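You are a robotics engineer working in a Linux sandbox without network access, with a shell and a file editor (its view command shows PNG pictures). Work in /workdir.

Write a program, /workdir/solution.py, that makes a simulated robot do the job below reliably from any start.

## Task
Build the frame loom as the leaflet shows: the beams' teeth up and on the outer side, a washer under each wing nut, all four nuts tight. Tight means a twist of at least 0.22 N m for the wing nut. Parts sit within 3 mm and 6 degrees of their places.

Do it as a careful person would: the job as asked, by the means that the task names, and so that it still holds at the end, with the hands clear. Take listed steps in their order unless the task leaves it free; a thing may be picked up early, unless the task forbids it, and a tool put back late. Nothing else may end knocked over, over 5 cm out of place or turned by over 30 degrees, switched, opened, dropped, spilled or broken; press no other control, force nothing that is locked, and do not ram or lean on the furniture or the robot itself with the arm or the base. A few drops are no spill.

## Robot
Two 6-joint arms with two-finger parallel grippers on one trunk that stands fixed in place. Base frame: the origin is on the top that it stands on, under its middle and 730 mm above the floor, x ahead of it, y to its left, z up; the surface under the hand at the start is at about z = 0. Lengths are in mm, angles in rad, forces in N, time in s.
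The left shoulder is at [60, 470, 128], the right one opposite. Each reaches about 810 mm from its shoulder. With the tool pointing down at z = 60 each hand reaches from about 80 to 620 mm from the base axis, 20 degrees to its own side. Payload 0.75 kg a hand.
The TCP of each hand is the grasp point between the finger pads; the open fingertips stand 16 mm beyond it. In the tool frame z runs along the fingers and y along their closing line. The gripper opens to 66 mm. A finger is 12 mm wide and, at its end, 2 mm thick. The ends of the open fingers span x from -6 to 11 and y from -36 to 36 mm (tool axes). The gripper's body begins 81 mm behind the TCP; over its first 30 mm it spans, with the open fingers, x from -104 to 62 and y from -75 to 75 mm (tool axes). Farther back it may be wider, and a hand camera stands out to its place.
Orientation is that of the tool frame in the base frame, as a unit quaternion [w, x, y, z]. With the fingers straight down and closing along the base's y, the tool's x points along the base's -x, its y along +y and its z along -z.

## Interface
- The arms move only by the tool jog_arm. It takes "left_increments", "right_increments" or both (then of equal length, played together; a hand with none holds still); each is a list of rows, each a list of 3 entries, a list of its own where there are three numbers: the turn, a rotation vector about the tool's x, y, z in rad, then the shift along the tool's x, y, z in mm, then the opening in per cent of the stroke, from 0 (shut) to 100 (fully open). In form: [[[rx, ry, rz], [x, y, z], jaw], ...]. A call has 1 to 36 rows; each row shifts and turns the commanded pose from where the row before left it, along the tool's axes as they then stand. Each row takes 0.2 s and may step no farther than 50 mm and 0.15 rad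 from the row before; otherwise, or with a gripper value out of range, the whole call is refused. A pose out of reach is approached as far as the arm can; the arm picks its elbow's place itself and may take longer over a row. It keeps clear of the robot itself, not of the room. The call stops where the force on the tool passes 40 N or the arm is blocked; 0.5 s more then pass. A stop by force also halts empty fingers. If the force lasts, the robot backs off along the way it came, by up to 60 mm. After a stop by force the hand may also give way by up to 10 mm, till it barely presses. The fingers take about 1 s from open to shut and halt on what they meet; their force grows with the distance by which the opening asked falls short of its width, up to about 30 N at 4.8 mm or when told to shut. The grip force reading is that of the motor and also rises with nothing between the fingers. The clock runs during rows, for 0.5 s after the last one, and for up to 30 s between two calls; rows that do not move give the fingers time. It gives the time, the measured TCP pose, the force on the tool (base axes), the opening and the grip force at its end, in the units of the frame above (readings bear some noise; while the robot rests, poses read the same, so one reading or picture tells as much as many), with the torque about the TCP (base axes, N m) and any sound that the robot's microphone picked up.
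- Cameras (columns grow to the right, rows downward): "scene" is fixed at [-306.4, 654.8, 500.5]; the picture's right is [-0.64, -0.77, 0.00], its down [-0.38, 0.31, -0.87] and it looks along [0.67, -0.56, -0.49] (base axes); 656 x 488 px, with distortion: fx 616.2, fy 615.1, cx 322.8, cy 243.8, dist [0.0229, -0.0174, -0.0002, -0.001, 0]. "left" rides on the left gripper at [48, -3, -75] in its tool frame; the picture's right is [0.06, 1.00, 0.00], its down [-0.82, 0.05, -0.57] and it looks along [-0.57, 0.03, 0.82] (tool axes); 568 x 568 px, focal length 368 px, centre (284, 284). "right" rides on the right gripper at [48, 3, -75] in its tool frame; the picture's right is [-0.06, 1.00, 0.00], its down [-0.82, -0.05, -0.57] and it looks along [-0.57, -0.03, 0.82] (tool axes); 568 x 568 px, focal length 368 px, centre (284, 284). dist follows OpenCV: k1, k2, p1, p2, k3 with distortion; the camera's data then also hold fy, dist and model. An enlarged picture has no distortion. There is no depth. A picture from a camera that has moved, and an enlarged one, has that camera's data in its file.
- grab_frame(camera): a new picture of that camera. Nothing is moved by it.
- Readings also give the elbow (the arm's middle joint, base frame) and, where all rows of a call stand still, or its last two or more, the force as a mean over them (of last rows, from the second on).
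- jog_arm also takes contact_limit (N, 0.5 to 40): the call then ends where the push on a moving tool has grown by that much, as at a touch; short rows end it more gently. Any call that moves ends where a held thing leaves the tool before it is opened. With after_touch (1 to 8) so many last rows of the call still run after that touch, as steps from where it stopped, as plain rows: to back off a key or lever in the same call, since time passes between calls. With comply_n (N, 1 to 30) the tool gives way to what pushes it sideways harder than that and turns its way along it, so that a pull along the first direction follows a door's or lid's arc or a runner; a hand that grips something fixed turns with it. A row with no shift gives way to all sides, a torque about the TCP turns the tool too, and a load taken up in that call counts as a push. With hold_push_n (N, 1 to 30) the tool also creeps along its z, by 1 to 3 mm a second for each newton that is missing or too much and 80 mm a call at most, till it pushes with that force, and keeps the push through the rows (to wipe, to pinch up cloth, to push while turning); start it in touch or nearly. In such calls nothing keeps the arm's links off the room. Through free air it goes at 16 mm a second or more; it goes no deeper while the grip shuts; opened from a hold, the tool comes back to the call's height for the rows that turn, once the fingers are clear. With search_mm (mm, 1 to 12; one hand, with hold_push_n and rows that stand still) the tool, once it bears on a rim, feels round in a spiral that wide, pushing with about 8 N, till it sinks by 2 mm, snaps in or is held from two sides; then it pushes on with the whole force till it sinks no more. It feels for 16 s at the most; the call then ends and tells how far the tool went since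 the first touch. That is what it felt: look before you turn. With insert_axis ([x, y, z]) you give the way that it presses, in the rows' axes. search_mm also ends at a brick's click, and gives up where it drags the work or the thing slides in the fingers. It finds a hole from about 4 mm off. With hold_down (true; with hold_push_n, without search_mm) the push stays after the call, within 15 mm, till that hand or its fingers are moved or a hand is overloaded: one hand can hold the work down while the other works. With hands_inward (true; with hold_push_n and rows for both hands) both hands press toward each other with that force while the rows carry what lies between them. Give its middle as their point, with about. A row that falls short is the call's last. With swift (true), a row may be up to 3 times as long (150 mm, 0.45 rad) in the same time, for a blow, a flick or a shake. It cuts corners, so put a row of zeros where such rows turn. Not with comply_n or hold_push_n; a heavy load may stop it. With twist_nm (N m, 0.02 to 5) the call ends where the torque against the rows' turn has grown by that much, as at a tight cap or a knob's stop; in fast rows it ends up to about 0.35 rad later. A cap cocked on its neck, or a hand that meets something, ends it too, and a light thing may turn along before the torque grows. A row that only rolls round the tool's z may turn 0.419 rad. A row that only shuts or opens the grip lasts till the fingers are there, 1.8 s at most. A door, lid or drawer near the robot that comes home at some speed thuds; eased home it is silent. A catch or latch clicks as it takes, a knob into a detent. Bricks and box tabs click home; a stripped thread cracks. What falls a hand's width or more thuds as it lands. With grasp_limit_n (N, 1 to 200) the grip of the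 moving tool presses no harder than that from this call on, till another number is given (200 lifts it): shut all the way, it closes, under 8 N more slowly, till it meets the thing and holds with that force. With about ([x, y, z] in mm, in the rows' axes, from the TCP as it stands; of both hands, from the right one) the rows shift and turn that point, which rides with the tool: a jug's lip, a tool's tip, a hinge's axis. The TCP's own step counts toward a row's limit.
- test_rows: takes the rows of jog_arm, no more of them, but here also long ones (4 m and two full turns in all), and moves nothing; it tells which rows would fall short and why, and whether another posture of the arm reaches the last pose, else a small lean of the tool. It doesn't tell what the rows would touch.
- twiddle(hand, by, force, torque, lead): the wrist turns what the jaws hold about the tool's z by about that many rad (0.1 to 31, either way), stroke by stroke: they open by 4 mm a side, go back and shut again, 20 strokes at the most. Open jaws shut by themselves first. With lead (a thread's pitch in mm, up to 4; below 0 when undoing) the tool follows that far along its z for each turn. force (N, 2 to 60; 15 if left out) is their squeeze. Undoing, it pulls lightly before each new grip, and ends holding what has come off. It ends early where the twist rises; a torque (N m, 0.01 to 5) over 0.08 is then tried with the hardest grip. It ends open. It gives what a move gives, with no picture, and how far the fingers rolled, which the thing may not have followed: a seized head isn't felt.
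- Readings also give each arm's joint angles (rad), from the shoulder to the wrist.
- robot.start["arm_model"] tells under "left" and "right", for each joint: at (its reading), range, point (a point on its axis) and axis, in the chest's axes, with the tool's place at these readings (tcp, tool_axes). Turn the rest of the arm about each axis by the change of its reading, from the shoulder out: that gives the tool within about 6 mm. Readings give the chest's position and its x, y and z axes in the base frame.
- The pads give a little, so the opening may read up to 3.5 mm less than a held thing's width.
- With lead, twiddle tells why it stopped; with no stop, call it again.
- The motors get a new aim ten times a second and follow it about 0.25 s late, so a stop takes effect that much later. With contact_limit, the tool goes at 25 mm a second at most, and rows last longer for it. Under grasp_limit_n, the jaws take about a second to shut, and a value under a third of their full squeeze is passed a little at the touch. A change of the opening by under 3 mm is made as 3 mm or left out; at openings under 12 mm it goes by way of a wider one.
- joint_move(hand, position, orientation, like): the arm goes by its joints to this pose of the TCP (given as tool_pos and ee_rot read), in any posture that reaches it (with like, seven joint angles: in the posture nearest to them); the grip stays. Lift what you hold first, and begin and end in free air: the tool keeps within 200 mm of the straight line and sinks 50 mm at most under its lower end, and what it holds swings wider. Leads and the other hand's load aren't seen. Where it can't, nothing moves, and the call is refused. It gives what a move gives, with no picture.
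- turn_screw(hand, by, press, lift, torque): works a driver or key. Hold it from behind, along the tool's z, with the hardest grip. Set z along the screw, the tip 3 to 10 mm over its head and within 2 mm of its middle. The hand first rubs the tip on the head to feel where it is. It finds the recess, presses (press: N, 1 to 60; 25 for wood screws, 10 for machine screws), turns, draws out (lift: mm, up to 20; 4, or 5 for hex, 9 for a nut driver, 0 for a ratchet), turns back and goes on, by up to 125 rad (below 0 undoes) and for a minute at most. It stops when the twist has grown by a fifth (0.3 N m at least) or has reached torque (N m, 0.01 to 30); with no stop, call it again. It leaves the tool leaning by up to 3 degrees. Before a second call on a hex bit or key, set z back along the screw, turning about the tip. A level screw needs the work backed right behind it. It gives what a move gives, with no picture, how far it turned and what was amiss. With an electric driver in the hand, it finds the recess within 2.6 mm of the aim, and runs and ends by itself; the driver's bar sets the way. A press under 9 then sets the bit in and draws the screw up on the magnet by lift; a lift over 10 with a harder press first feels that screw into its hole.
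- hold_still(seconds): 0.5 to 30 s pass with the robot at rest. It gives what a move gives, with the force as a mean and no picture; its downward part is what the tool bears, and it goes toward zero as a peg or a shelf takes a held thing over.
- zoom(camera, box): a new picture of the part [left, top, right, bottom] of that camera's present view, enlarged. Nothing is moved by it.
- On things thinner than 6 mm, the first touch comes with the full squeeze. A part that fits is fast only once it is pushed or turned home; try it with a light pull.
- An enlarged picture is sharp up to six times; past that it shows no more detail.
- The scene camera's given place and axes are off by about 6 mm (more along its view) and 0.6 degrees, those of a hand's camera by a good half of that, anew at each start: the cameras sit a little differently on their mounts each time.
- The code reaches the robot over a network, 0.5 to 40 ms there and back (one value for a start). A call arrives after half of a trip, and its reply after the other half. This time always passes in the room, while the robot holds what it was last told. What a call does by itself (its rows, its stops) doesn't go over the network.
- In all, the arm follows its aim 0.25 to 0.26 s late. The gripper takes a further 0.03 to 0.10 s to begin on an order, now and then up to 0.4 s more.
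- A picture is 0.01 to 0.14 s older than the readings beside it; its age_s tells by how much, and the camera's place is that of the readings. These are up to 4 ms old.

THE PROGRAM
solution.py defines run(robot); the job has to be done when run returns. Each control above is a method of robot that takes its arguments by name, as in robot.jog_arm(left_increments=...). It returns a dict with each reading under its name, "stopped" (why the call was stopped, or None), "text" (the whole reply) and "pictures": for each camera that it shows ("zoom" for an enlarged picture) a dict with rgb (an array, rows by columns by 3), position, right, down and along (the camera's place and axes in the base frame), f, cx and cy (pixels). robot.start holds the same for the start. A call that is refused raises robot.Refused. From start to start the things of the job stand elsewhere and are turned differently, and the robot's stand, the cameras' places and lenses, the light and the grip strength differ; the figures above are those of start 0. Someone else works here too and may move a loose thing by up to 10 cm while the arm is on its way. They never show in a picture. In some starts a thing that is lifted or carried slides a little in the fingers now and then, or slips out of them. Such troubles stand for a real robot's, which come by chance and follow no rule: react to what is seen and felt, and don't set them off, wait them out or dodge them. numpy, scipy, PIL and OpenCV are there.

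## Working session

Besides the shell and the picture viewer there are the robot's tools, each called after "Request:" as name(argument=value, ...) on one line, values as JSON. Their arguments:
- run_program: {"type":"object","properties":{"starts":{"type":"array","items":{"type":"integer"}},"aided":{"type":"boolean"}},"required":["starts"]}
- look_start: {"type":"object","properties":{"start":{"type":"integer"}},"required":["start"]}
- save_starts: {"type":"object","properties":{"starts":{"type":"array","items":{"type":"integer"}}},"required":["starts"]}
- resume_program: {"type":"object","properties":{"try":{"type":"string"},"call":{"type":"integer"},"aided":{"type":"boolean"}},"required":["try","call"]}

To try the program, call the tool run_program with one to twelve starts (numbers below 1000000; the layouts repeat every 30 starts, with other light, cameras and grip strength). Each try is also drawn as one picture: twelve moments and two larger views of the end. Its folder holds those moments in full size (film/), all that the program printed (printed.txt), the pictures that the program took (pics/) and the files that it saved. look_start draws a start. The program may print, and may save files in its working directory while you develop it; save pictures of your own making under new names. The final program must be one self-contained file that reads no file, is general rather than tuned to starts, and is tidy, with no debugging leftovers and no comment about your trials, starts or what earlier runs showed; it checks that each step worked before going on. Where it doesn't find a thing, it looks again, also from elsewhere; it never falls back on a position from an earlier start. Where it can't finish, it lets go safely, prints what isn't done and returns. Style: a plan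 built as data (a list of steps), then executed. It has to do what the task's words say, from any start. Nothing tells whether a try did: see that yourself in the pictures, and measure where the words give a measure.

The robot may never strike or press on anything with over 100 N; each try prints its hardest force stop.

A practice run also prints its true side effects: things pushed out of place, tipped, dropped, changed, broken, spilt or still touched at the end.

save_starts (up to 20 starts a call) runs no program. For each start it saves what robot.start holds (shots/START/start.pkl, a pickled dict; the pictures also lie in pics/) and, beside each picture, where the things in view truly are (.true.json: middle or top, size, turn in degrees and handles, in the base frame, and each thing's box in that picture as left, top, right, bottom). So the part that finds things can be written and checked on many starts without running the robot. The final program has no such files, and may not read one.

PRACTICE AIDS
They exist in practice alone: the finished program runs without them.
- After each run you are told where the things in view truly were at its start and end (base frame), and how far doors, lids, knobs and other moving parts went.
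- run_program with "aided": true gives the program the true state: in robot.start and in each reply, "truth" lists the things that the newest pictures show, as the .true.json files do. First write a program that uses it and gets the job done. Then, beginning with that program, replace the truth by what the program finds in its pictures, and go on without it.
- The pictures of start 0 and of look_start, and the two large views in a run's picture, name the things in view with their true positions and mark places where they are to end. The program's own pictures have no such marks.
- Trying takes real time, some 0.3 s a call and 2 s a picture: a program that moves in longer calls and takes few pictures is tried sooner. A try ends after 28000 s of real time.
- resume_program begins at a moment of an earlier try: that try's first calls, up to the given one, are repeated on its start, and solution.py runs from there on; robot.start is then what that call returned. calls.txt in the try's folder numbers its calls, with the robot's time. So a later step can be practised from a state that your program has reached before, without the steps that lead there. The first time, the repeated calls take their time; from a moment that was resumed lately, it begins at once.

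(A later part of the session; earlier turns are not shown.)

```bash
cd /workdir && grep -v "creep" runs/021_start11/log.txt | sed -n '/STEP washer 1/,$p' | cut -c1-130 | head -75
```

```text
228 t304 STEP washer 1
228 t304 MOVE washer right [339.85 -137.65 16.80] -> (270.0 -6.0 0.0|0.0 0.0 -92.7)
228 t304 travel left (260.0 470.0 230.0|0.0 180.0 0.0) room 14.00 1
229 t307 travel right (343.0 -137.8 75.2|4.3 179.9 0.0) room 14.00 1
232 t311 fit washer share 0.99 290 [0.36 0.86 -0.04 0.03 0.09 7.70]
237 t317 grip error (0.7 -0.1 0.4|0.1 -0.1 0.2)
238 t318 opening 16.60 18
238 t318 travel right (271.9 -6.1 35.6|-4.3 -179.9 -0.0) room 14.00 1
243 t321 fit washer share 0.83 158 [-0.23 -0.22 -0.08 1.47 3.82 -0.10]
243 t321 in hand (2.1 -0.2 13.7|124.8 -124.6 -2.8)
249 t328 travel right (260.0 -470.0 230.0|0.0 180.0 0.0) room 14.00 1
250 t332 travel left (272.6 -7.7 59.2|50.7 172.7 0.0) room 14.00 2
254 t338 fit washer share 0.95 289 [0.81 -0.56 -0.19 -0.01 0.11 -1.80]
259 t343 grip error (0.2 0.1 -2.4|-0.0 -0.3 0.1)
260 t344 opening 15.80 18
260 t344 travel left (258.5 323.6 82.7|103.1 147.2 -0.4) room 14.00 2
262 t347 TROUBLE washer 1 stopped in row 9 (left hand): the held thing left the tool; the commanded pose is now the measured one
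265 t350 MOVE washer right [383.97 -139.99 16.81] -> (270.0 -6.0 0.0|0.0 0.0 -92.7)
265 t350 travel left (260.0 470.0 230.0|0.0 180.0 0.0) room 14.00 1
266 t353 travel right (387.1 -140.1 75.2|4.3 179.9 0.0) room 14.00 1
269 t357 fit washer share 0.99 294 [-0.11 1.09 -0.03 0.04 0.03 6.72]
274 t362 grip error (0.4 -0.8 2.3|0.4 -0.2 0.0)
275 t364 opening 16.60 18
275 t364 travel right (271.7 -6.1 32.8|-4.3 -179.7 -0.0) room 14.00 1
280 t367 fit washer share 0.89 167 [0.10 -0.12 -0.08 -1.58 4.25 0.11]
280 t367 in hand (1.5 -0.1 10.9|126.0 -126.3 -6.3)
286 t374 travel right (260.0 -470.0 230.0|0.0 180.0 0.0) room 14.00 1
287 t378 travel left (272.6 -7.7 59.2|50.7 172.7 0.0) room 14.00 2
291 t383 fit washer share 0.97 293 [0.60 0.26 -0.14 -0.05 0.06 3.65]
296 t389 grip error (0.3 0.1 -2.6|0.2 -0.4 0.1)
297 t390 opening 15.80 18
297 t390 travel left (259.5 320.7 82.6|103.1 147.1 -0.5) room 14.00 2
299 t393 TROUBLE washer 1 stopped in row 7 (left hand): the held thing left the tool; the commanded pose is now the measured one
302 t396 MOVE washer right [427.99 -141.73 16.79] -> (270.0 -6.0 0.0|0.0 0.0 -92.7)
302 t396 travel left (260.0 470.0 230.0|0.0 180.0 0.0) room 14.00 1
303 t399 travel right (431.1 -141.9 75.2|4.3 179.9 0.0) room 14.00 1
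306 t402 fit washer share 1.00 310 [-0.14 0.93 -0.05 0.01 0.08 6.96]
311 t408 grip error (2.0 -1.0 1.8|0.8 -0.1 -0.0)
312 t409 opening 16.60 18
312 t409 travel right (271.4 -6.1 33.6|4.3 179.7 -0.0) room 14.00 1
317 t413 fit washer share 0.88 166 [0.29 0.06 -0.11 -0.96 4.62 0.06]
317 t413 in hand (1.2 0.1 11.7|125.3 -125.5 -6.6)
323 t420 travel right (260.0 -470.0 230.0|0.0 180.0 0.0) room 14.00 1
324 t424 travel left (272.6 -7.7 59.2|50.7 172.7 0.0) room 14.00 2
328 t429 fit washer share 0.96 287 [0.54 -0.15 -0.07 -0.09 -0.03 4.78]
333 t435 grip error (-0.1 -0.1 -2.1|0.4 0.3 0.0)
334 t436 opening 15.80 18
334 t436 travel left (259.4 321.0 82.6|-103.3 -147.4 0.1) room 14.00 2
338 t440 fit washer share 0.99 201 [0.13 0.39 0.00 0.01 -2.46 0.07]
338 t440 in hand (5.4 0.3 16.5|89.7 -155.5 3.8)
339 t440 fit frame share 0.90 86 [-0.55 0.13 0.04 0.02 0.28 0.04]
344 t445 ALIGN 0.41
345 t448 PECK washer (0, 0) 5.89 [0.30 -0.40 1.20]
346 t449 HOME 0.61 [-1.20 -0.80 12.00]
351 t453 fit frame share 0.95 145 [0.12 0.35 0.07 0.20 -0.19 0.10]
351 t453 fit washer share 0.68 80 [0.21 -0.48 -0.04 0.04 0.03 -0.17]
351 t453 CONFIRM washer True (0.2 0.5 -0.0|-0.0 0.0 -0.2) 36.00
351 t453 SAVED 4
351 t453 STEP washer 2
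351 t453 MOVE washer right [472.03 -143.83 16.79] -> (270.0 -6.0 0.0|0.0 0.0 -92.7)
351 t453 travel left (260.0 470.0 230.0|0.0 180.0 0.0) room 14.00 1
352 t456 travel right (475.2 -144.0 75.2|4.3 179.9 0.0) room 14.00 1
355 t460 fit washer share 0.95 293 [-0.03 1.28 -0.25 0.13 0.37 7.48]
360 t465 grip error (0.4 0.2 -0.9|-0.3 -0.1 -0.3)
361 t467 opening 16.70 18
361 t467 travel right (272.5 -6.1 36.9|-4.3 -179.9 -0.0) room 14.00 1
366 t471 fit washer share 0.85 152 [-2.03 0.18 -0.09 0.77 4.79 -0.02]
366 t471 in hand (4.6 0.1 15.0|124.6 -124.5 -4.7)
372 t477 travel right (260.0 -470.0 230.0|0.0 180.0 0.0) room 14.00 1
373 t481 travel left (272.6 -7.7 59.2|50.7 172.7 0.0) room 14.00 1
376 t486 fit washer share 0.95 286 [2.14 0.85 -0.09 -0.08 0.03 -4.66]
381 t492 grip error (0.2 0.5 -2.3|0.1 -0.0 0.1)
382 t493 opening 15.80 18
382 t493 travel left (422.5 294.4 83.1|163.0 76.2 -0.8) room 14.00 2
384 t497 TROUBLE washer 2 stopped in row 9 (left hand): the held thing left the tool; the commanded pose is now the measured one
```

```bash
cd /workdir && grep "^25[6-9] \|^29[3-6] \|^33[0-3] \|^378 \|^379 \|^38[01] " runs/021_start11/log.txt | cut -c1-175; echo; for s in 1 24 11; do grep -h "grip error\|opening" runs/021_start$s/log.txt | awk '{ if ($3=="grip") printf "%s %s %s ", $5,$6,substr($7,1,index($7,"|")-1); else printf "o%s/%s;  ", $4,$5 }'; echo; done
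```

```text
257 t341   creep [-0.05 0.20 -6.84 0.21 -0.02 0.22] -> [-0.03 -0.93 0.19 -0.14 0.07 -0.38] lag [-0.07 0.40 0.62 -0.12 -0.25 0.14] [-1.00 1.00 1.00 1.00 -1.00 -1.00]
258 t342   creep [-0.03 -0.93 -3.81 -0.14 0.07 -0.38] -> [-0.09 -0.17 -0.41 0.15 0.24 0.30] lag [-0.03 0.64 0.27 -0.44 0.10 0.43] [-1.00 1.00 1.00 -1.00 -1.00 1.00]
259 t343   creep [-0.09 -0.17 -2.41 0.15 0.24 0.30] -> [0.01 -0.16 -2.41 0.15 0.24 0.08] lag [-0.02 0.91 0.26 -0.47 -0.08 -0.13] [-1.00 1.00 1.00 -1.00 -1.00 -1.00]
259 t343 grip error (0.2 0.1 -2.4|-0.0 -0.3 0.1)
294 t386   creep [-0.33 -0.09 -10.95 0.47 0.33 0.01] -> [1.69 -2.93 3.71 -0.38 -0.29 -0.02] lag [-0.13 -0.20 -0.05 -0.61 -0.25 0.24] [0.00 1.00 1.00 -1.00 -1.00 1.00]
295 t388   creep [1.69 -2.93 -0.29 -0.38 -0.29 -0.02] -> [0.13 -0.14 -0.46 0.33 0.25 0.08] lag [-0.07 -0.14 -0.08 -0.57 -0.30 0.26] [0.00 1.00 1.00 1.00 -1.00 1.00]
296 t389   creep [0.13 -0.14 -2.46 0.33 0.25 0.08] -> [0.13 -0.14 -2.56 0.33 0.25 0.08] lag [0.11 0.14 -0.07 -0.84 -0.52 0.26] [1.00 1.00 1.00 -1.00 -1.00 1.00]
296 t389 grip error (0.3 0.1 -2.6|0.2 -0.4 0.1)
331 t433   creep [-0.83 -0.22 -9.31 0.02 -0.05 -0.14] -> [-0.78 0.18 0.87 0.23 -0.20 0.42] lag [0.13 -0.04 0.51 -0.43 -0.35 0.01] [0.00 1.00 1.00 -1.00 -1.00 1.00]
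332 t434   creep [-0.78 0.18 -3.13 0.23 -0.20 0.42] -> [0.10 0.20 -0.16 0.17 -0.42 0.05] lag [0.14 -0.07 0.61 -0.39 -0.42 -0.55] [0.00 1.00 1.00 -1.00 -1.00 -1.00]
333 t435   creep [0.10 0.20 -2.16 0.17 -0.42 0.05] -> [0.10 0.20 -2.16 0.17 -0.42 0.05] lag [0.14 0.05 0.82 -0.17 -0.77 -0.62] [0.00 1.00 1.00 1.00 -1.00 -1.00]
333 t435 grip error (-0.1 -0.1 -2.1|0.4 0.3 0.0)
379 t490   creep [-0.99 -0.51 -8.30 0.16 0.15 -0.13] -> [0.24 -1.68 2.48 -0.31 -0.18 0.10] lag [-0.28 0.08 0.18 -0.34 -0.10 0.19] [-1.00 1.00 1.00 -1.00 -1.00 1.00]
380 t491   creep [0.24 -1.68 -1.52 -0.31 -0.18 0.10] -> [-0.20 -0.36 -0.92 0.09 -0.06 0.10] lag [-0.35 0.23 0.08 -0.09 -0.11 -0.51] [-1.00 1.00 1.00 1.00 -1.00 -1.00]
381 t492   creep [-0.20 -0.36 -2.92 0.09 -0.06 0.10] -> [-0.10 -0.46 -2.32 0.09 -0.06 0.09] lag [-0.41 0.53 -0.00 0.01 -0.27 -0.70] [-1.00 1.00 1.00 1.00 -1.00 -1.00]
381 t492 grip error (0.2 0.5 -2.3|0.1 -0.0 0.1)

(-0.1 0.3 0.1 o28.90/30;  (0.3 0.5 0.0 o27.50/28;  (-0.2 0.4 0.5 o28.90/30;  (-0.3 0.6 -0.6 o16.70/18;  (-0.3 -0.3 -3.1 o16.70/18;  (-0.8 0.6 -0.0 o16.70/18;  (0.5 0.4 -3.0 o16.70/18;  (-0.3 0.2 -0.3 o16.70/18;  (-0.2 0.7 -3.1 o16.70/18;  (-0.4 0.1 -0.3 o16.70/18;  (-0.9 -0.7 -2.9 o15.70/18;  (0.1 0.6 0.2 o33.50/35;  (1.0 1.1 1.1 o12.70/14;  (-0.7 -0.2 -0.1 o33.50/35;  (-0.6 -1.2 -0.3 o12.70/14;  (0.0 0.6 0.3 o33.50/35;  (0.0 0.1 1.7 o12.70/14;  (0.0 -0.3 -0.6 o33.50/35;  (-0.4 -0.5 0.2 o8.40/17;  (1.5 0.2 -0.5 o8.60/17;  (-0.0 0.1 -0.6 o8.60/17;  (0.5 -0.3 0.6 o8.60/17;  
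(0.5 -0.2 -0.1 o29.00/30;  (1.0 0.3 0.7 o33.60/35;  (0.2 -1.2 1.9 o27.50/28;  (0.4 -0.6 0.6 o29.00/30;  (-0.5 0.1 -0.1 o16.60/18;  (0.6 0.2 -2.7 o16.80/18;  (-0.3 -0.1 0.2 o16.60/18;  (-1.1 -0.5 -2.9 o15.80/18;  (0.3 0.2 -1.1 o16.80/18;  (1.0 0.4 -2.8 o16.80/18;  (-0.1 0.0 0.5 o16.80/18;  (-0.8 -0.8 -2.7 o15.80/18;  (0.8 0.2 -0.9 o33.40/35;  (0.3 -0.7 1.4 o12.80/14;  (-0.2 -0.4 0.6 o33.60/35;  (0.9 -0.6 1.5 o12.80/14;  (0.2 1.1 -0.2 o10.10/17;  
(0.8 0.9 1.4 o29.20/30;  (0.8 0.1 1.2 o27.50/28;  (0.2 0.9 1.0 o29.20/30;  (0.7 -0.1 0.4 o16.60/18;  (0.2 0.1 -2.4 o15.80/18;  (0.4 -0.8 2.3 o16.60/18;  (0.3 0.1 -2.6 o15.80/18;  (2.0 -1.0 1.8 o16.60/18;  (-0.1 -0.1 -2.1 o15.80/18;  (0.4 0.2 -0.9 o16.70/18;  (0.2 0.5 -2.3 o15.80/18;  (-0.5 0.7 -1.9 o15.70/18;  
```

```bash
cd /workdir && grep -v "creep\|travel" runs/021_start1/log.txt | sed -n '/STEP wing nut 4/,$p' | cut -c1-130 | head -32; echo; grep -v "creep\|travel\|TWIST\|STROKE\|fit frame" runs/021_start24/log.txt | sed -n '/STEP wing nut 1/,$p' | cut -c1-130 | grep -v "PECK\|ALIGN\|CONFIRM" | head -60; grep "found\|doubt" runs/021_start1/log.txt
```

```text
843 t1214 STEP wing nut 4
843 t1214 MOVE wing nut right [184.80 -173.79 5.77] -> (182.5 -165.7 7.0|88.7 18.2 18.2)
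847 t1223 fit wing nut share 0.67 181 [-0.99 0.86 0.92 3.01 -1.80 -0.47]
852 t1229 grip error (0.0 -0.3 -0.6|-0.3 0.0 0.0)
853 t1230 opening 33.50 35
858 t1233 fit wing nut share 0.78 219 [0.18 -0.66 -0.52 -5.01 -2.02 0.33]
858 t1233 in hand (-8.2 0.1 12.3|-68.8 69.2 -69.8)
864 t1240 STAND wing nut right -36.00 18.00 [186.00 -174.00 7.00] -> (272.4 -7.4 2.2|10.9 -18.8 -118.8)
867 t1243 fit wing nut share 0.81 258 [1.81 1.67 -1.01 -6.29 15.27 -0.88]
867 t1243 TROUBLE wing nut 4 the wing nut does not lie as it seemed to
870 t1245 MOVE wing nut right [187.67 -172.38 5.98] -> (182.6 -165.7 7.0|88.8 17.5 17.5)
873 t1250 fit wing nut share 0.88 238 [1.35 -0.78 1.16 0.42 2.09 0.85]
878 t1256 grip error (-0.4 -0.5 0.2|-0.0 0.1 0.2)
879 t1257 opening 8.40 17
881 t1259 TROUBLE wing nut 4 the fingers missed the wing nut
884 t1262 MOVE wing nut right [189.14 -173.11 6.95] -> (182.4 -165.7 7.0|88.6 18.3 18.3)
887 t1264 fit wing nut share 0.12 31 [0.47 -0.64 -0.17 2.96 5.28 1.28]
889 t1265 found wing nut [0.13 -16.06 -1.16 0.09 -0.15 1.05]
889 t1265 TROUBLE wing nut 4 the wing nut is not where it was
892 t1267 MOVE wing nut right [194.68 -181.94 6.33] -> (189.1 -184.9 7.0|72.4 64.2 64.2)
895 t1272 fit wing nut share 0.83 220 [-0.35 0.38 -0.06 -8.39 1.75 -0.80]
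900 t1277 grip error (1.5 0.2 -0.5|-0.4 0.5 -0.4)
901 t1278 opening 8.60 17
903 t1280 TROUBLE wing nut 4 the fingers missed the wing nut
906 t1283 MOVE wing nut right [194.33 -181.64 6.15] -> (189.1 -184.8 7.0|72.6 63.8 63.8)
909 t1285 fit wing nut share 0.11 30 [-0.26 -1.47 -0.21 -1.88 2.16 7.12]
911 t1286 found wing nut [11.09 -7.24 0.79 0.30 0.17 0.94]
911 t1286 TROUBLE wing nut 4 the wing nut is not where it was
914 t1289 STAND wing nut right 36.00 19.79 [202.59 -181.14 6.43] -> (267.0 -6.0 2.4|15.5 15.5 89.0)
917 t1292 fit wing nut share 0.58 152 [-1.24 -0.87 -1.82 8.58 9.86 -8.91]
917 t1292 TROUBLE wing nut 4 the wing nut does not lie as it seemed to
920 t1295 MOVE wing nut right [202.25 -182.98 4.41] -> (191.0 -191.6 7.0|46.5 96.6 96.6)

410 t532 STEP wing nut 1
410 t532 STAND wing nut right -36.00 18.00 [234.00 -54.00 7.00] -> (272.4 -7.4 2.2|10.9 -18.8 -118.8)
414 t540 fit wing nut share 0.83 267 [0.47 1.40 0.01 -15.81 -3.28 -0.02]
414 t540 TROUBLE wing nut 1 the wing nut does not lie as it seemed to
417 t543 STAND wing nut right 36.00 17.56 [187.12 -102.85 7.06] -> (267.3 -6.0 2.1|13.8 13.8 89.2)
421 t548 fit wing nut share 0.97 261 [0.10 -0.07 2.22 3.99 7.54 0.44]
426 t554 grip error (0.8 0.2 -0.9|-0.7 0.6 -0.2)
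427 t555 opening 33.40 35
432 t562 fit wing nut share 0.86 209 [2.43 -0.40 -0.62 -0.26 -2.82 0.11]
432 t562 in hand (9.7 -0.4 21.8|-94.0 -93.7 49.0)
442 t577 fit wing nut share 0.73 234 [-0.61 -0.71 0.54 1.20 0.17 -8.45]
447 t583 grip error (0.3 -0.7 1.4|-0.2 0.4 0.1)
448 t584 opening 12.80 14
452 t590 fit wing nut share 0.82 200 [0.64 -0.11 -0.69 0.36 1.37 -0.15]
452 t590 in hand (-1.1 0.0 16.9|179.9 0.2 -1.2)
471 t610 fit wing nut share 0.83 247 [0.23 -0.05 0.11 -0.02 -0.41 0.01]
541 t736 fit wing nut share 0.69 223 [-0.16 0.22 -0.03 0.90 1.13 -0.00]
541 t736 SAVED 8
541 t736 STEP wing nut 2
541 t736 STAND wing nut right -36.00 17.56 [228.70 -126.07 7.04] -> (272.4 -7.4 2.1|10.6 -18.4 -118.9)
545 t743 fit wing nut share 0.89 279 [1.13 1.47 0.27 1.64 -0.99 2.90]
550 t749 grip error (-0.2 -0.4 0.6|0.0 0.8 0.0)
551 t750 opening 33.60 35
556 t755 fit wing nut share 0.86 239 [-0.08 -0.33 0.64 0.51 0.28 0.29]
556 t755 in hand (-5.8 -0.3 18.1|-94.3 94.9 -48.9)
566 t771 fit wing nut share 0.86 270 [1.20 0.68 1.25 0.87 -0.75 0.11]
571 t777 grip error (0.9 -0.6 1.5|-0.0 0.5 0.1)
572 t778 opening 12.80 14
577 t791 fit wing nut share 0.87 216 [-0.62 0.40 -0.53 -0.39 -0.01 0.60]
577 t791 in hand (-1.5 0.4 16.2|0.9 179.5 -0.2)
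591 t806 fit wing nut share 0.85 245 [-0.08 0.31 0.05 1.19 1.00 0.01]
666 t930 fit wing nut share 0.73 232 [0.05 -0.08 0.02 -1.57 0.61 -0.01]
666 t930 SAVED 9
666 t930 STEP wing nut 3
666 t930 MOVE wing nut right [234.47 -52.60 6.99] -> (242.8 -52.3 7.0|74.2 -61.0 -61.0)
670 t939 fit wing nut share 0.71 194 [-0.67 -0.22 1.50 -2.05 -1.33 -0.70]
675 t945 grip error (0.2 1.1 -0.2|-0.0 0.1 -0.2)
676 t946 opening 10.10 17
678 t948 TROUBLE wing nut 3 the fingers missed the wing nut
681 t951 MOVE wing nut right [233.78 -52.71 8.34] -> (242.9 -52.4 7.0|73.8 -61.7 -61.7)
684 t953 fit wing nut share 0.14 38 [1.41 -0.59 -0.27 -2.34 2.70 -4.65]
686 t954 found wing nut [-8.35 -5.64 -2.14 0.21 0.15 -0.71]
687 t954 fit wing nut share 0.55 164 [0.05 0.51 -0.45 0.56 1.14 1.24]
687 t954 TROUBLE wing nut 3 the wing nut is not where it was
690 t957 TROUBLE wing nut 3 no wing nut can be taken
690 t957 TROUBLE wing nut 3 no wing nut can be taken
690 t957 TROUBLE wing nut 3 no wing nut can be taken
690 t957 TROUBLE wing nut 3 no wing nut can be taken
690 t957 TROUBLE wing nut 3 no wing nut can be taken
690 t957 TROUBLE wing nut 3 no wing nut can be taken
658 t951 found wing nut [3.81 6.64 6.21 1.62 -0.05 -0.15]
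889 t1265 found wing nut [0.13 -16.06 -1.16 0.09 -0.15 1.05]
911 t1286 found wing nut [11.09 -7.24 0.79 0.30 0.17 0.94]
939 t1318 found wing nut [10.80 1.56 1.00 0.02 0.30 0.88]
```

```bash
cd /workdir && ls && wc -l src/*.py dev/*.py && cat src/10_geometry.py src/20_shapes.py src/25_parts.py
```

```text
dev
pics
runs
shots
solution.py
src
start0
tmp
tools
    90 src/10_geometry.py
   124 src/20_shapes.py
   160 src/25_parts.py
   241 src/30_vision.py
   288 src/40_arm.py
   240 src/50_bench.py
   375 src/60_hands.py
   309 src/70_loom.py
    51 src/80_plan.py
    65 dev/base.py
    48 dev/fake.py
    15 dev/full.py
    87 dev/lib0.py
    20 dev/off.py
    45 dev/parts0.py
    14 dev/plot.py
    26 dev/refine.py
    30 dev/refine2.py
   109 dev/shapes0.py
    30 dev/t1.py
    13 dev/t10.py
    19 dev/t11.py
    21 dev/t12.py
    14 dev/t13.py
     9 dev/t14.py
     8 dev/t15.py
    36 dev/t16.py
    12 dev/t17.py
    46 dev/t18.py
     9 dev/t19.py
    25 dev/t2.py
     5 dev/t20.py
    39 dev/t21.py
    20 dev/t22.py
    17 dev/t23.py
    20 dev/t24.py
     8 dev/t25.py
     6 dev/t26.py
     3 dev/t27.py
    18 dev/t28.py
     5 dev/t29.py
    17 dev/t3.py
    21 dev/t30.py
    23 dev/t31.py
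     4 dev/t32.py
    23 dev/t33.py
    12 dev/t4.py
    41 dev/t5.py
    36 dev/t6.py
    18 dev/t7.py
    20 dev/t8.py
    12 dev/t9.py
   132 dev/vis0.py
    68 dev/x010.py
    53 dev/x013.py
    13 dev/x014.py
    15 dev/x015.py
    13 dev/x016.py
    13 dev/x017.py
    22 dev/x018.py
    23 dev/x019.py
    25 dev/x020.py
  3324 total
"""Builds the frame loom: beams, washers, wing nuts, lease stick, heddle blocks, heddle bar."""
from functools import lru_cache
from itertools import product

import cv2
import numpy as np

cv2.setNumThreads(1)
rad, deg, norm = np.radians, np.degrees, np.linalg.norm
EX, EY, EZ = np.eye(3)


# ---------------------------------------------------------------- rigid motions

def rot(vector):
    return cv2.Rodrigues(np.asarray(vector, float))[0]


def rot_log(R):
    sine = np.array([R[2, 1] - R[1, 2], R[0, 2] - R[2, 0], R[1, 0] - R[0, 1]]) / 2
    angle = np.arctan2(norm(sine), (np.trace(R) - 1) / 2)
    if angle > 3:
        return cv2.Rodrigues(np.ascontiguousarray(R))[0].ravel()
    return sine * (angle / norm(sine) if angle > 1e-9 else 1)


def rot_x(a):
    c, s = np.cos(a), np.sin(a)
    return np.array([[1, 0, 0], [0, c, -s], [0, s, c]])


def rot_y(a):
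    c, s = np.cos(a), np.sin(a)
    return np.array([[c, 0, s], [0, 1, 0], [-s, 0, c]])


def rot_z(a):
    c, s = np.cos(a), np.sin(a)
    return np.array([[c, -s, 0], [s, c, 0], [0, 0, 1]])


def pose(R=None, p=(0, 0, 0)):
    T = np.eye(4)
    if R is not None:
        T[:3, :3] = R
    T[:3, 3] = p
    return T


def shift(x=0.0, y=0.0, z=0.0):
    return pose(None, (x, y, z))


def flat(x, y, yaw, z=0.0):
    return pose(rot_z(yaw), (x, y, z))


def inv(T):
    return pose(T[:3, :3].T, -T[:3, :3].T @ T[:3, 3])


def apply(T, points):
    return np.asarray(points, float) @ T[:3, :3].T + T[:3, 3]


def nudge(T, step):
    """T shifted by step[:3] and turned about its own origin by step[3:], along the outer axes."""
    return pose(rot(step[3:]) @ T[:3, :3], T[:3, 3] + step[:3])


def gap(A, B):
    """The step for which nudge(A, step) is B."""
    return np.concatenate([B[:3, 3] - A[:3, 3], rot_log(B[:3, :3] @ A[:3, :3].T)])


def unit(v):
    v = np.asarray(v, float)
    return v / np.maximum(norm(v, axis=-1, keepdims=True), 1e-12)


def wrap(a):
    return (a + np.pi) % (2 * np.pi) - np.pi


def yaw_of(T):
    return np.arctan2(T[1, 0], T[0, 0])


def dot(a, b):
    return (a * b).sum(-1)


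# ---------------------------------------------------------------- shapes

WOOD, STEEL, BRASS, BEAM, TOOTH, RED, BLUE, CAP, HOLE, DARK, SLATE, PAPER, SHINY, BORE = range(14)
EDGE, SIDE, RIM = range(3)


def rectangle(x0, x1, y0, y1, z):
    return np.array([[x0, y0, z], [x1, y0, z], [x1, y1, z], [x0, y1, z]], float)


class Shape:
    """A part made of convex solids, with its edges sampled into points."""

    def __init__(self, step):
        self.step, self.rows, self.solids, self.corners, self.stuffs = step, [], [], [], []

    def add(self, X, along, n1, n2, radius, stuff, kind, length):
        extra = np.tile([radius, stuff, kind, length, len(self.solids)], (len(X), 1))
        self.rows.append(np.hstack([*np.broadcast_arrays(X, along, n1, n2), extra]))

    def line(self, a, b, n1, n2, radius, stuff, kind):
        n = max(1, int(round(norm(b - a) / self.step)))
        X = a + np.outer((np.arange(n) + 0.5) / n, b - a)
        self.add(X, unit(b - a), n1, n2, radius, stuff, kind, norm(b - a) / n)

    def loft(self, low, high, stuff, bevel=0.0, edges=True):
        """The solid between two polygons with equally many corners."""
        corners, n = np.vstack([low, high]), len(low)
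        faces = [[i, (i + 1) % n, n + (i + 1) % n, n + i] for i in range(n)] + [range(n), range(n, 2 * n)]
        middles = np.array([corners[f].mean(0) for f in faces])
        normals = unit([np.cross(corners[f], np.roll(corners[f], -1, 0)).sum(0) for f in faces])
        normals *= np.sign(dot(normals, middles - corners.mean(0)))[:, None]
        for i in range(n * edges):
            j = (i + 1) % n
            for a, b, f, g in ((i, j, i, n), (n + i, n + j, i, n + 1), (j, n + j, i, j)):
                inward = -bevel * (normals[f] + normals[g]) / (1 + normals[f] @ normals[g])
                trim = bevel * unit(corners[b] - corners[a]) / 2
                self.line(corners[a] + inward + trim, corners[b] + inward - trim,
                          normals[f], normals[g], bevel, stuff, EDGE)
        self.solids.append(np.c_[normals, dot(normals, middles)])
        self.corners.append(corners)
        self.stuffs.append(stuff)

    def box(self, x, y, length, width, z0, z1, stuff, bevel=0.0):
        span = x - length / 2, x + length / 2, y - width / 2, y + width / 2
        self.loft(rectangle(*span, z0), rectangle(*span, z1), stuff, bevel)

    def plate(self, outline, thickness, stuff, bevel=0.0):
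        """An outline in x and z, given a thickness in y."""
        low, high = (np.insert(np.array(outline, float), 1, s * thickness / 2, axis=1) for s in (-1, 1))
        self.loft(low, high, stuff, bevel)

    def ring(self, x, y, r, z, up, stuff, kind, bevel=0.0):
        n = max(24, int(2 * np.pi * r / self.step))
        a = np.arange(n) * 2 * np.pi / n
        out = np.c_[np.cos(a), np.sin(a), 0 * a]
        self.add(out * r + [x, y, z], np.cross(EZ, out), -out if kind == RIM else out,
                 up * EZ, bevel, stuff, kind, 2 * np.pi * r / n)

    def post(self, x, y, r, z0, z1, stuff, bevel=0.0, loose=False):
        for side in (1, -1):
            self.line(np.array([x, y, z0 + bevel]), np.array([x, y, z1 - bevel]), side * EX, EX, r, stuff, SIDE)
        self.ring(x, y, r - bevel, z1 - bevel, 1, stuff, EDGE, bevel)
        if loose:
            self.ring(x, y, r - bevel, z0 + bevel, -1, stuff, EDGE, bevel)
        a = np.arange(12) * np.pi / 6
        low = np.c_[x + r * np.cos(a), y + r * np.sin(a), 0 * a + z0]
        self.loft(low, low + (z1 - z0) * EZ, stuff, edges=False)

    def hole(self, x, y, r, z0, z1, stuff=HOLE):
        self.ring(x, y, r, z0, -1, stuff, RIM)
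        self.ring(x, y, r, z1, 1, stuff, RIM)

    def done(self):
        rows = np.vstack(self.rows)
        self.X, self.t, self.n1, self.n2 = (rows[:, i:i + 3] for i in (0, 3, 6, 9))
        self.radius, self.length = rows[:, 12], rows[:, 15]
        self.stuff, self.kind, self.owner = (rows[:, i].astype(int) for i in (13, 14, 16))
        self.owner[self.kind == RIM] = -1
        self.lot = (np.arange(len(rows)) * 0.6180339887) % 1
        self.planes = np.zeros((len(self.solids), max(map(len, self.solids)), 4)) + [0, 0, 0, 1e3]
        for i, planes in enumerate(self.solids):
            self.planes[i, :len(planes)] = planes
        self.middles = np.array([c.mean(0) for c in self.corners])
        self.spans = np.array([norm(c - c.mean(0), axis=1).max() for c in self.corners])
        self.tips = np.vstack(self.corners)
        self.middle = (self.tips.min(0) + self.tips.max(0)) / 2
        self.size = norm(self.tips - self.middle, axis=1).max()
        self.skin = np.vstack([self.tips, self.X[(self.kind != RIM) & (self.lot < self.length / 4)]])
        return self

    def outline(self, eye, chosen=slice(None)):
        """Points on the contour as seen from eye, their outward directions, and which of them show."""
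        X, t, n1, n2, kind = (a[chosen] for a in (self.X, self.t, self.n1, self.n2, self.kind))
        view = unit(eye - X)
        f1, f2 = dot(n1, view), dot(n2, view)
        out = unit(np.cross(t, view))
        outward = np.where((kind == RIM)[:, None], n1, n1 + n2)
        out *= np.where(kind == SIDE, dot(n1, n2), np.sign(dot(out, outward)))[:, None]
        shows = np.where(kind == EDGE, f1 * f2 < 0, (kind == SIDE) | (f2 > 0.25))
        return X + out * self.radius[chosen, None], out, shows

    def hides(self, eye, points, solids=True, margin=0.0):
        """Which of the points lie behind or within the solids chosen for each, seen from eye."""
        ray, off = points - eye, self.middles - eye
        i, k = np.nonzero(solids & (dot(off, off) - (unit(ray) @ off.T) ** 2 < (self.spans + 2 * margin) ** 2))
        planes = self.planes[k]
        room = planes[..., 3] + margin - planes[..., :3] @ eye
        speed = dot(planes[..., :3], ray[i, None])
        meet = room / np.where(speed == 0, 1e-12, speed)
        enter = np.where(speed < 0, meet, 0).max(1, initial=0)
        leave = np.where(speed >= 0, meet, 1).min(1, initial=1)
        hidden = np.zeros(len(points), bool)
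        hidden[i[leave - enter > 1e-4]] = True
        return hidden

    def distance(self, points, most):
        """About how near the nearest of the points comes to this shape, up to most."""
        points = points[((points > self.tips.min(0) - most) & (points < self.tips.max(0) + most)).all(1)]
        i, k = np.nonzero(norm(points[:, None] - self.middles, axis=2) < self.spans + most)
        planes = self.planes[k]
        return (dot(planes[..., :3], points[i, None]) - planes[..., 3]).max(1).min(initial=most)


# ---------------------------------------------------------------- the loom's parts and the hand

RAIL, BEAM_TOP, BOLT_TOP, PEG_TOP = 20.0, 36.0, 45.0, 34.0
BOLTS = [(x, y) for x in (-130, 130) for y in (-85, 85)]
TIP = np.array([3.15, 0, 16.0])
PAD = shift(3.15, 0, 13.0)
FINGER = [(16, -1.95, 8.25, 0, 1.7), (-10, -9.1, 13.7, 2.05, 12.7), (-36, -20, 22, 4, 25), (-76, -26, 26, 7, 28)]


def frame_shape():
    s = Shape(1.0)
    for y in (-85, 85):
        s.box(0, y, 300, 28, 2, RAIL, WOOD, 1.2)
        for x in (-130, 130):
            s.post(x, y, 2.85, RAIL, BOLT_TOP, STEEL, 0.9)
        for x in (-60, 2, 48):
            s.post(x, y, 2.85, RAIL, PEG_TOP, BRASS, 0.9)
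    for x in (-95, 95):
        s.box(x, 0, 28, 150, 2, 14, WOOD, 1.2)
    return s.done()


def slat_shape(width, length, height, stuff, teeth=()):
    s = Shape(1.0)
    s.box(0, 0, width, length, 0, height, stuff, 0.5)
    for y in (-85, 85):
        s.hole(0, y, 3.4, 0, height)
    for y in teeth:
        s.box(11, y, 8, 5.8, height, 23, TOOTH, 0.9)
    return s.done()


def bar_shape():
    s = Shape(1.0)
    s.box(0, 0, 16, 196, 4, 20, WOOD, 0.6)
    for y in (-104.5, 104.5):
        s.box(0, y, 24, 13, 0, 24, CAP, 1.0)
    return s.done()


def block_shape():
    s = Shape(0.5)
    s.box(0, 0, 64, 20, 0, 8.9, BLUE, 0.5)
    s.box(0, 0, 32, 20, 7, 24, BLUE, 0.5)
    for side in (-1, 1):
        s.plate([(side * x, z) for x, z in ((8.6, 22), (16, 22), (16, 40), (10.45, 40), (8.6, 37))], 20, BLUE, 0.5)
        s.hole(side * 23, 0, 3.45, 0, 8.9)
    return s.done()


def nut_shape():
    s = Shape(0.25)
    s.post(0, 0, 7, 0, 9, BRASS, 0.7, loose=True)
    s.hole(0, 0, 3.35, 0, 9, BORE)
    wing = (6.4, 2.6), (12, 4.3), (17.5, 11.3), (16.45, 16.5), (14.6, 18), (10.2, 17.85), (5.6, 8.9)
    for side in (-1, 1):
        s.plate([(side * x, z) for x, z in wing], 3.0, BRASS, 0.3)
    return s.done()


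def washer_shape():
    s = Shape(0.25)
    s.post(0, 0, 8.97, 0, 1.6, SHINY, 0.1, loose=True)
    s.hole(0, 0, 3.33, 0, 1.6)
    return s.done()


@lru_cache(100)
def hand_shape(opening, body=True, step=2.0):
    s = Shape(step)
    for side in (-1, 1):
        cuts = [rectangle(x0, x1, side * (opening / 2 + y0), side * (opening / 2 + y1), z)
                for z, x0, x1, y0, y1 in FINGER]
        for low, high in zip(cuts, cuts[1:]):
            s.loft(low, high, DARK)
    if body:
        s.box(0, 0, 64, 150, -200, -76, DARK)
        s.box(53, 0, 22, 16, -94, -66, DARK)
        s.box(-67, 0, 74, 52, -140, -83, DARK)
    s.done()
    s.lot[s.X[:, 2] < -4] = np.inf
    return s


def board_shape():
    s = Shape(1.0)
    s.box(0, 0, 130, 170, 0, 8, SLATE, 0.8)
    s.loft(rectangle(-34.5, -29.5, -80, 80, 8), rectangle(-34.5, -29.5, -80, 80, 16), SLATE, edges=False)
    return s.done()


def leaflet_shape():
    s = Shape(2.0)
    s.plate([(0, 3.5), (2, 2.5), (153, 263), (151, 264)], 420, PAPER)
    return s.done()


def stand_shape():
    """The robot's trunk and the feet of its arms."""
    s = Shape(2.0)
    s.post(0, 0, 55, 0, 110, DARK)
    s.loft(rectangle(-35, 20, -25, 25, 100), rectangle(-215, -160, -25, 25, 600), DARK)
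    for y in (-470, 470):
        s.post(60, y, 112, 0, 25, DARK)
        s.post(60, y, 75, 0, 150, DARK)
    return s.done()


MOUNTING, TURNING, MOVING = range(3)


class Grip:
    """What a grip is good for; its point, closing direction and width; where on the pads the point is to lie."""

    def __init__(self, use, point, axis, width, pad=PAD):
        self.use, self.point, self.axis, self.width, self.pad = use, np.array(point, float), axis, width, pad


def slat_grips(height, width):
    return [Grip(MOVING if y else MOUNTING, (0, y, height), EX, width) for y in (0, -45, 45)]


class Kind:
    """A sort of thing: how many there are, the stuffs it is known by, how it can lie and be gripped."""

    def __init__(self, name, count, shape, stuffs, period, rests=((0, 0, 0),), grips=()):
        self.name, self.count, self.shape, self.stuffs, self.period = name, count, shape, stuffs, rad(period)
        self.grips = grips
        self.rests = [grounded(shape, pose(rot(rad(turn))) @ shift(*-shape.middle)) for turn in rests]

    def spread(self, T):
        return spread_of(10, 1, 5 if self is NUT else 1, 10)


def lowest(shape, T):
    return apply(T, shape.tips)[:, 2].min()


def grounded(shape, T):
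    return shift(z=-lowest(shape, T)) @ T


FRAME = Kind('frame', 1, frame_shape(), [WOOD, BRASS], 360,
             grips=[Grip(MOVING, (-15, y, 11), EY, 28) for y in (-85, 85)])
WARP_BEAM = Kind('warp beam', 2, slat_shape(30, 210, 16, BEAM, range(-54, 55, 9)), [BEAM], 360, grips=slat_grips(6.5, 30))
STICK = Kind('lease stick', 1, slat_shape(20, 200, 9, RED), [RED], 180, grips=slat_grips(4.3, 20))
BAR = Kind('heddle bar', 1, bar_shape(), [WOOD, CAP], 180, grips=slat_grips(10, 16))
BLOCK = Kind('heddle block', 2, block_shape(), [BLUE], 360, [(0, 0, 0), (90, 0, 0)],
             [Grip(MOUNTING, (0, 0, 15), EY, 20), Grip(TURNING, (0, 0, 27), EX, 32), Grip(MOVING, (0, 0, 20), EZ, 40)])
NUT = Kind('wing nut', 4, nut_shape(), [BRASS], 360, [(0, 0, 0), (90, 0, 0)],
           [Grip(MOUNTING, (0, 0, 4.7), EY, 14, shift(0.6, 0, 13)), Grip(TURNING, (0, 0, 12), EX, 35),
            Grip(MOVING, (0, 0, 5.5), EZ, 11)] + [Grip(MOVING, (x, 0, 9.5), EZ, 17) for x in (-11.5, 11.5)])
WASHER = Kind('washer', 4, washer_shape(), [SHINY], 1,
              grips=[Grip(MOUNTING, (0, 0, 0.8), rot_z(rad(yaw))[:, 0], 18) for yaw in range(0, 180, 30)])
BOARD = Kind('parts board', 1, board_shape(), [SLATE], 180)
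LEAFLET = Kind('leaflet', 1, leaflet_shape(), [PAPER], 360)
STAND = Kind('stand', 1, stand_shape(), [DARK], 360)
KINDS = [FRAME, BOARD, WARP_BEAM, STICK, BAR, BLOCK, NUT, WASHER]
```

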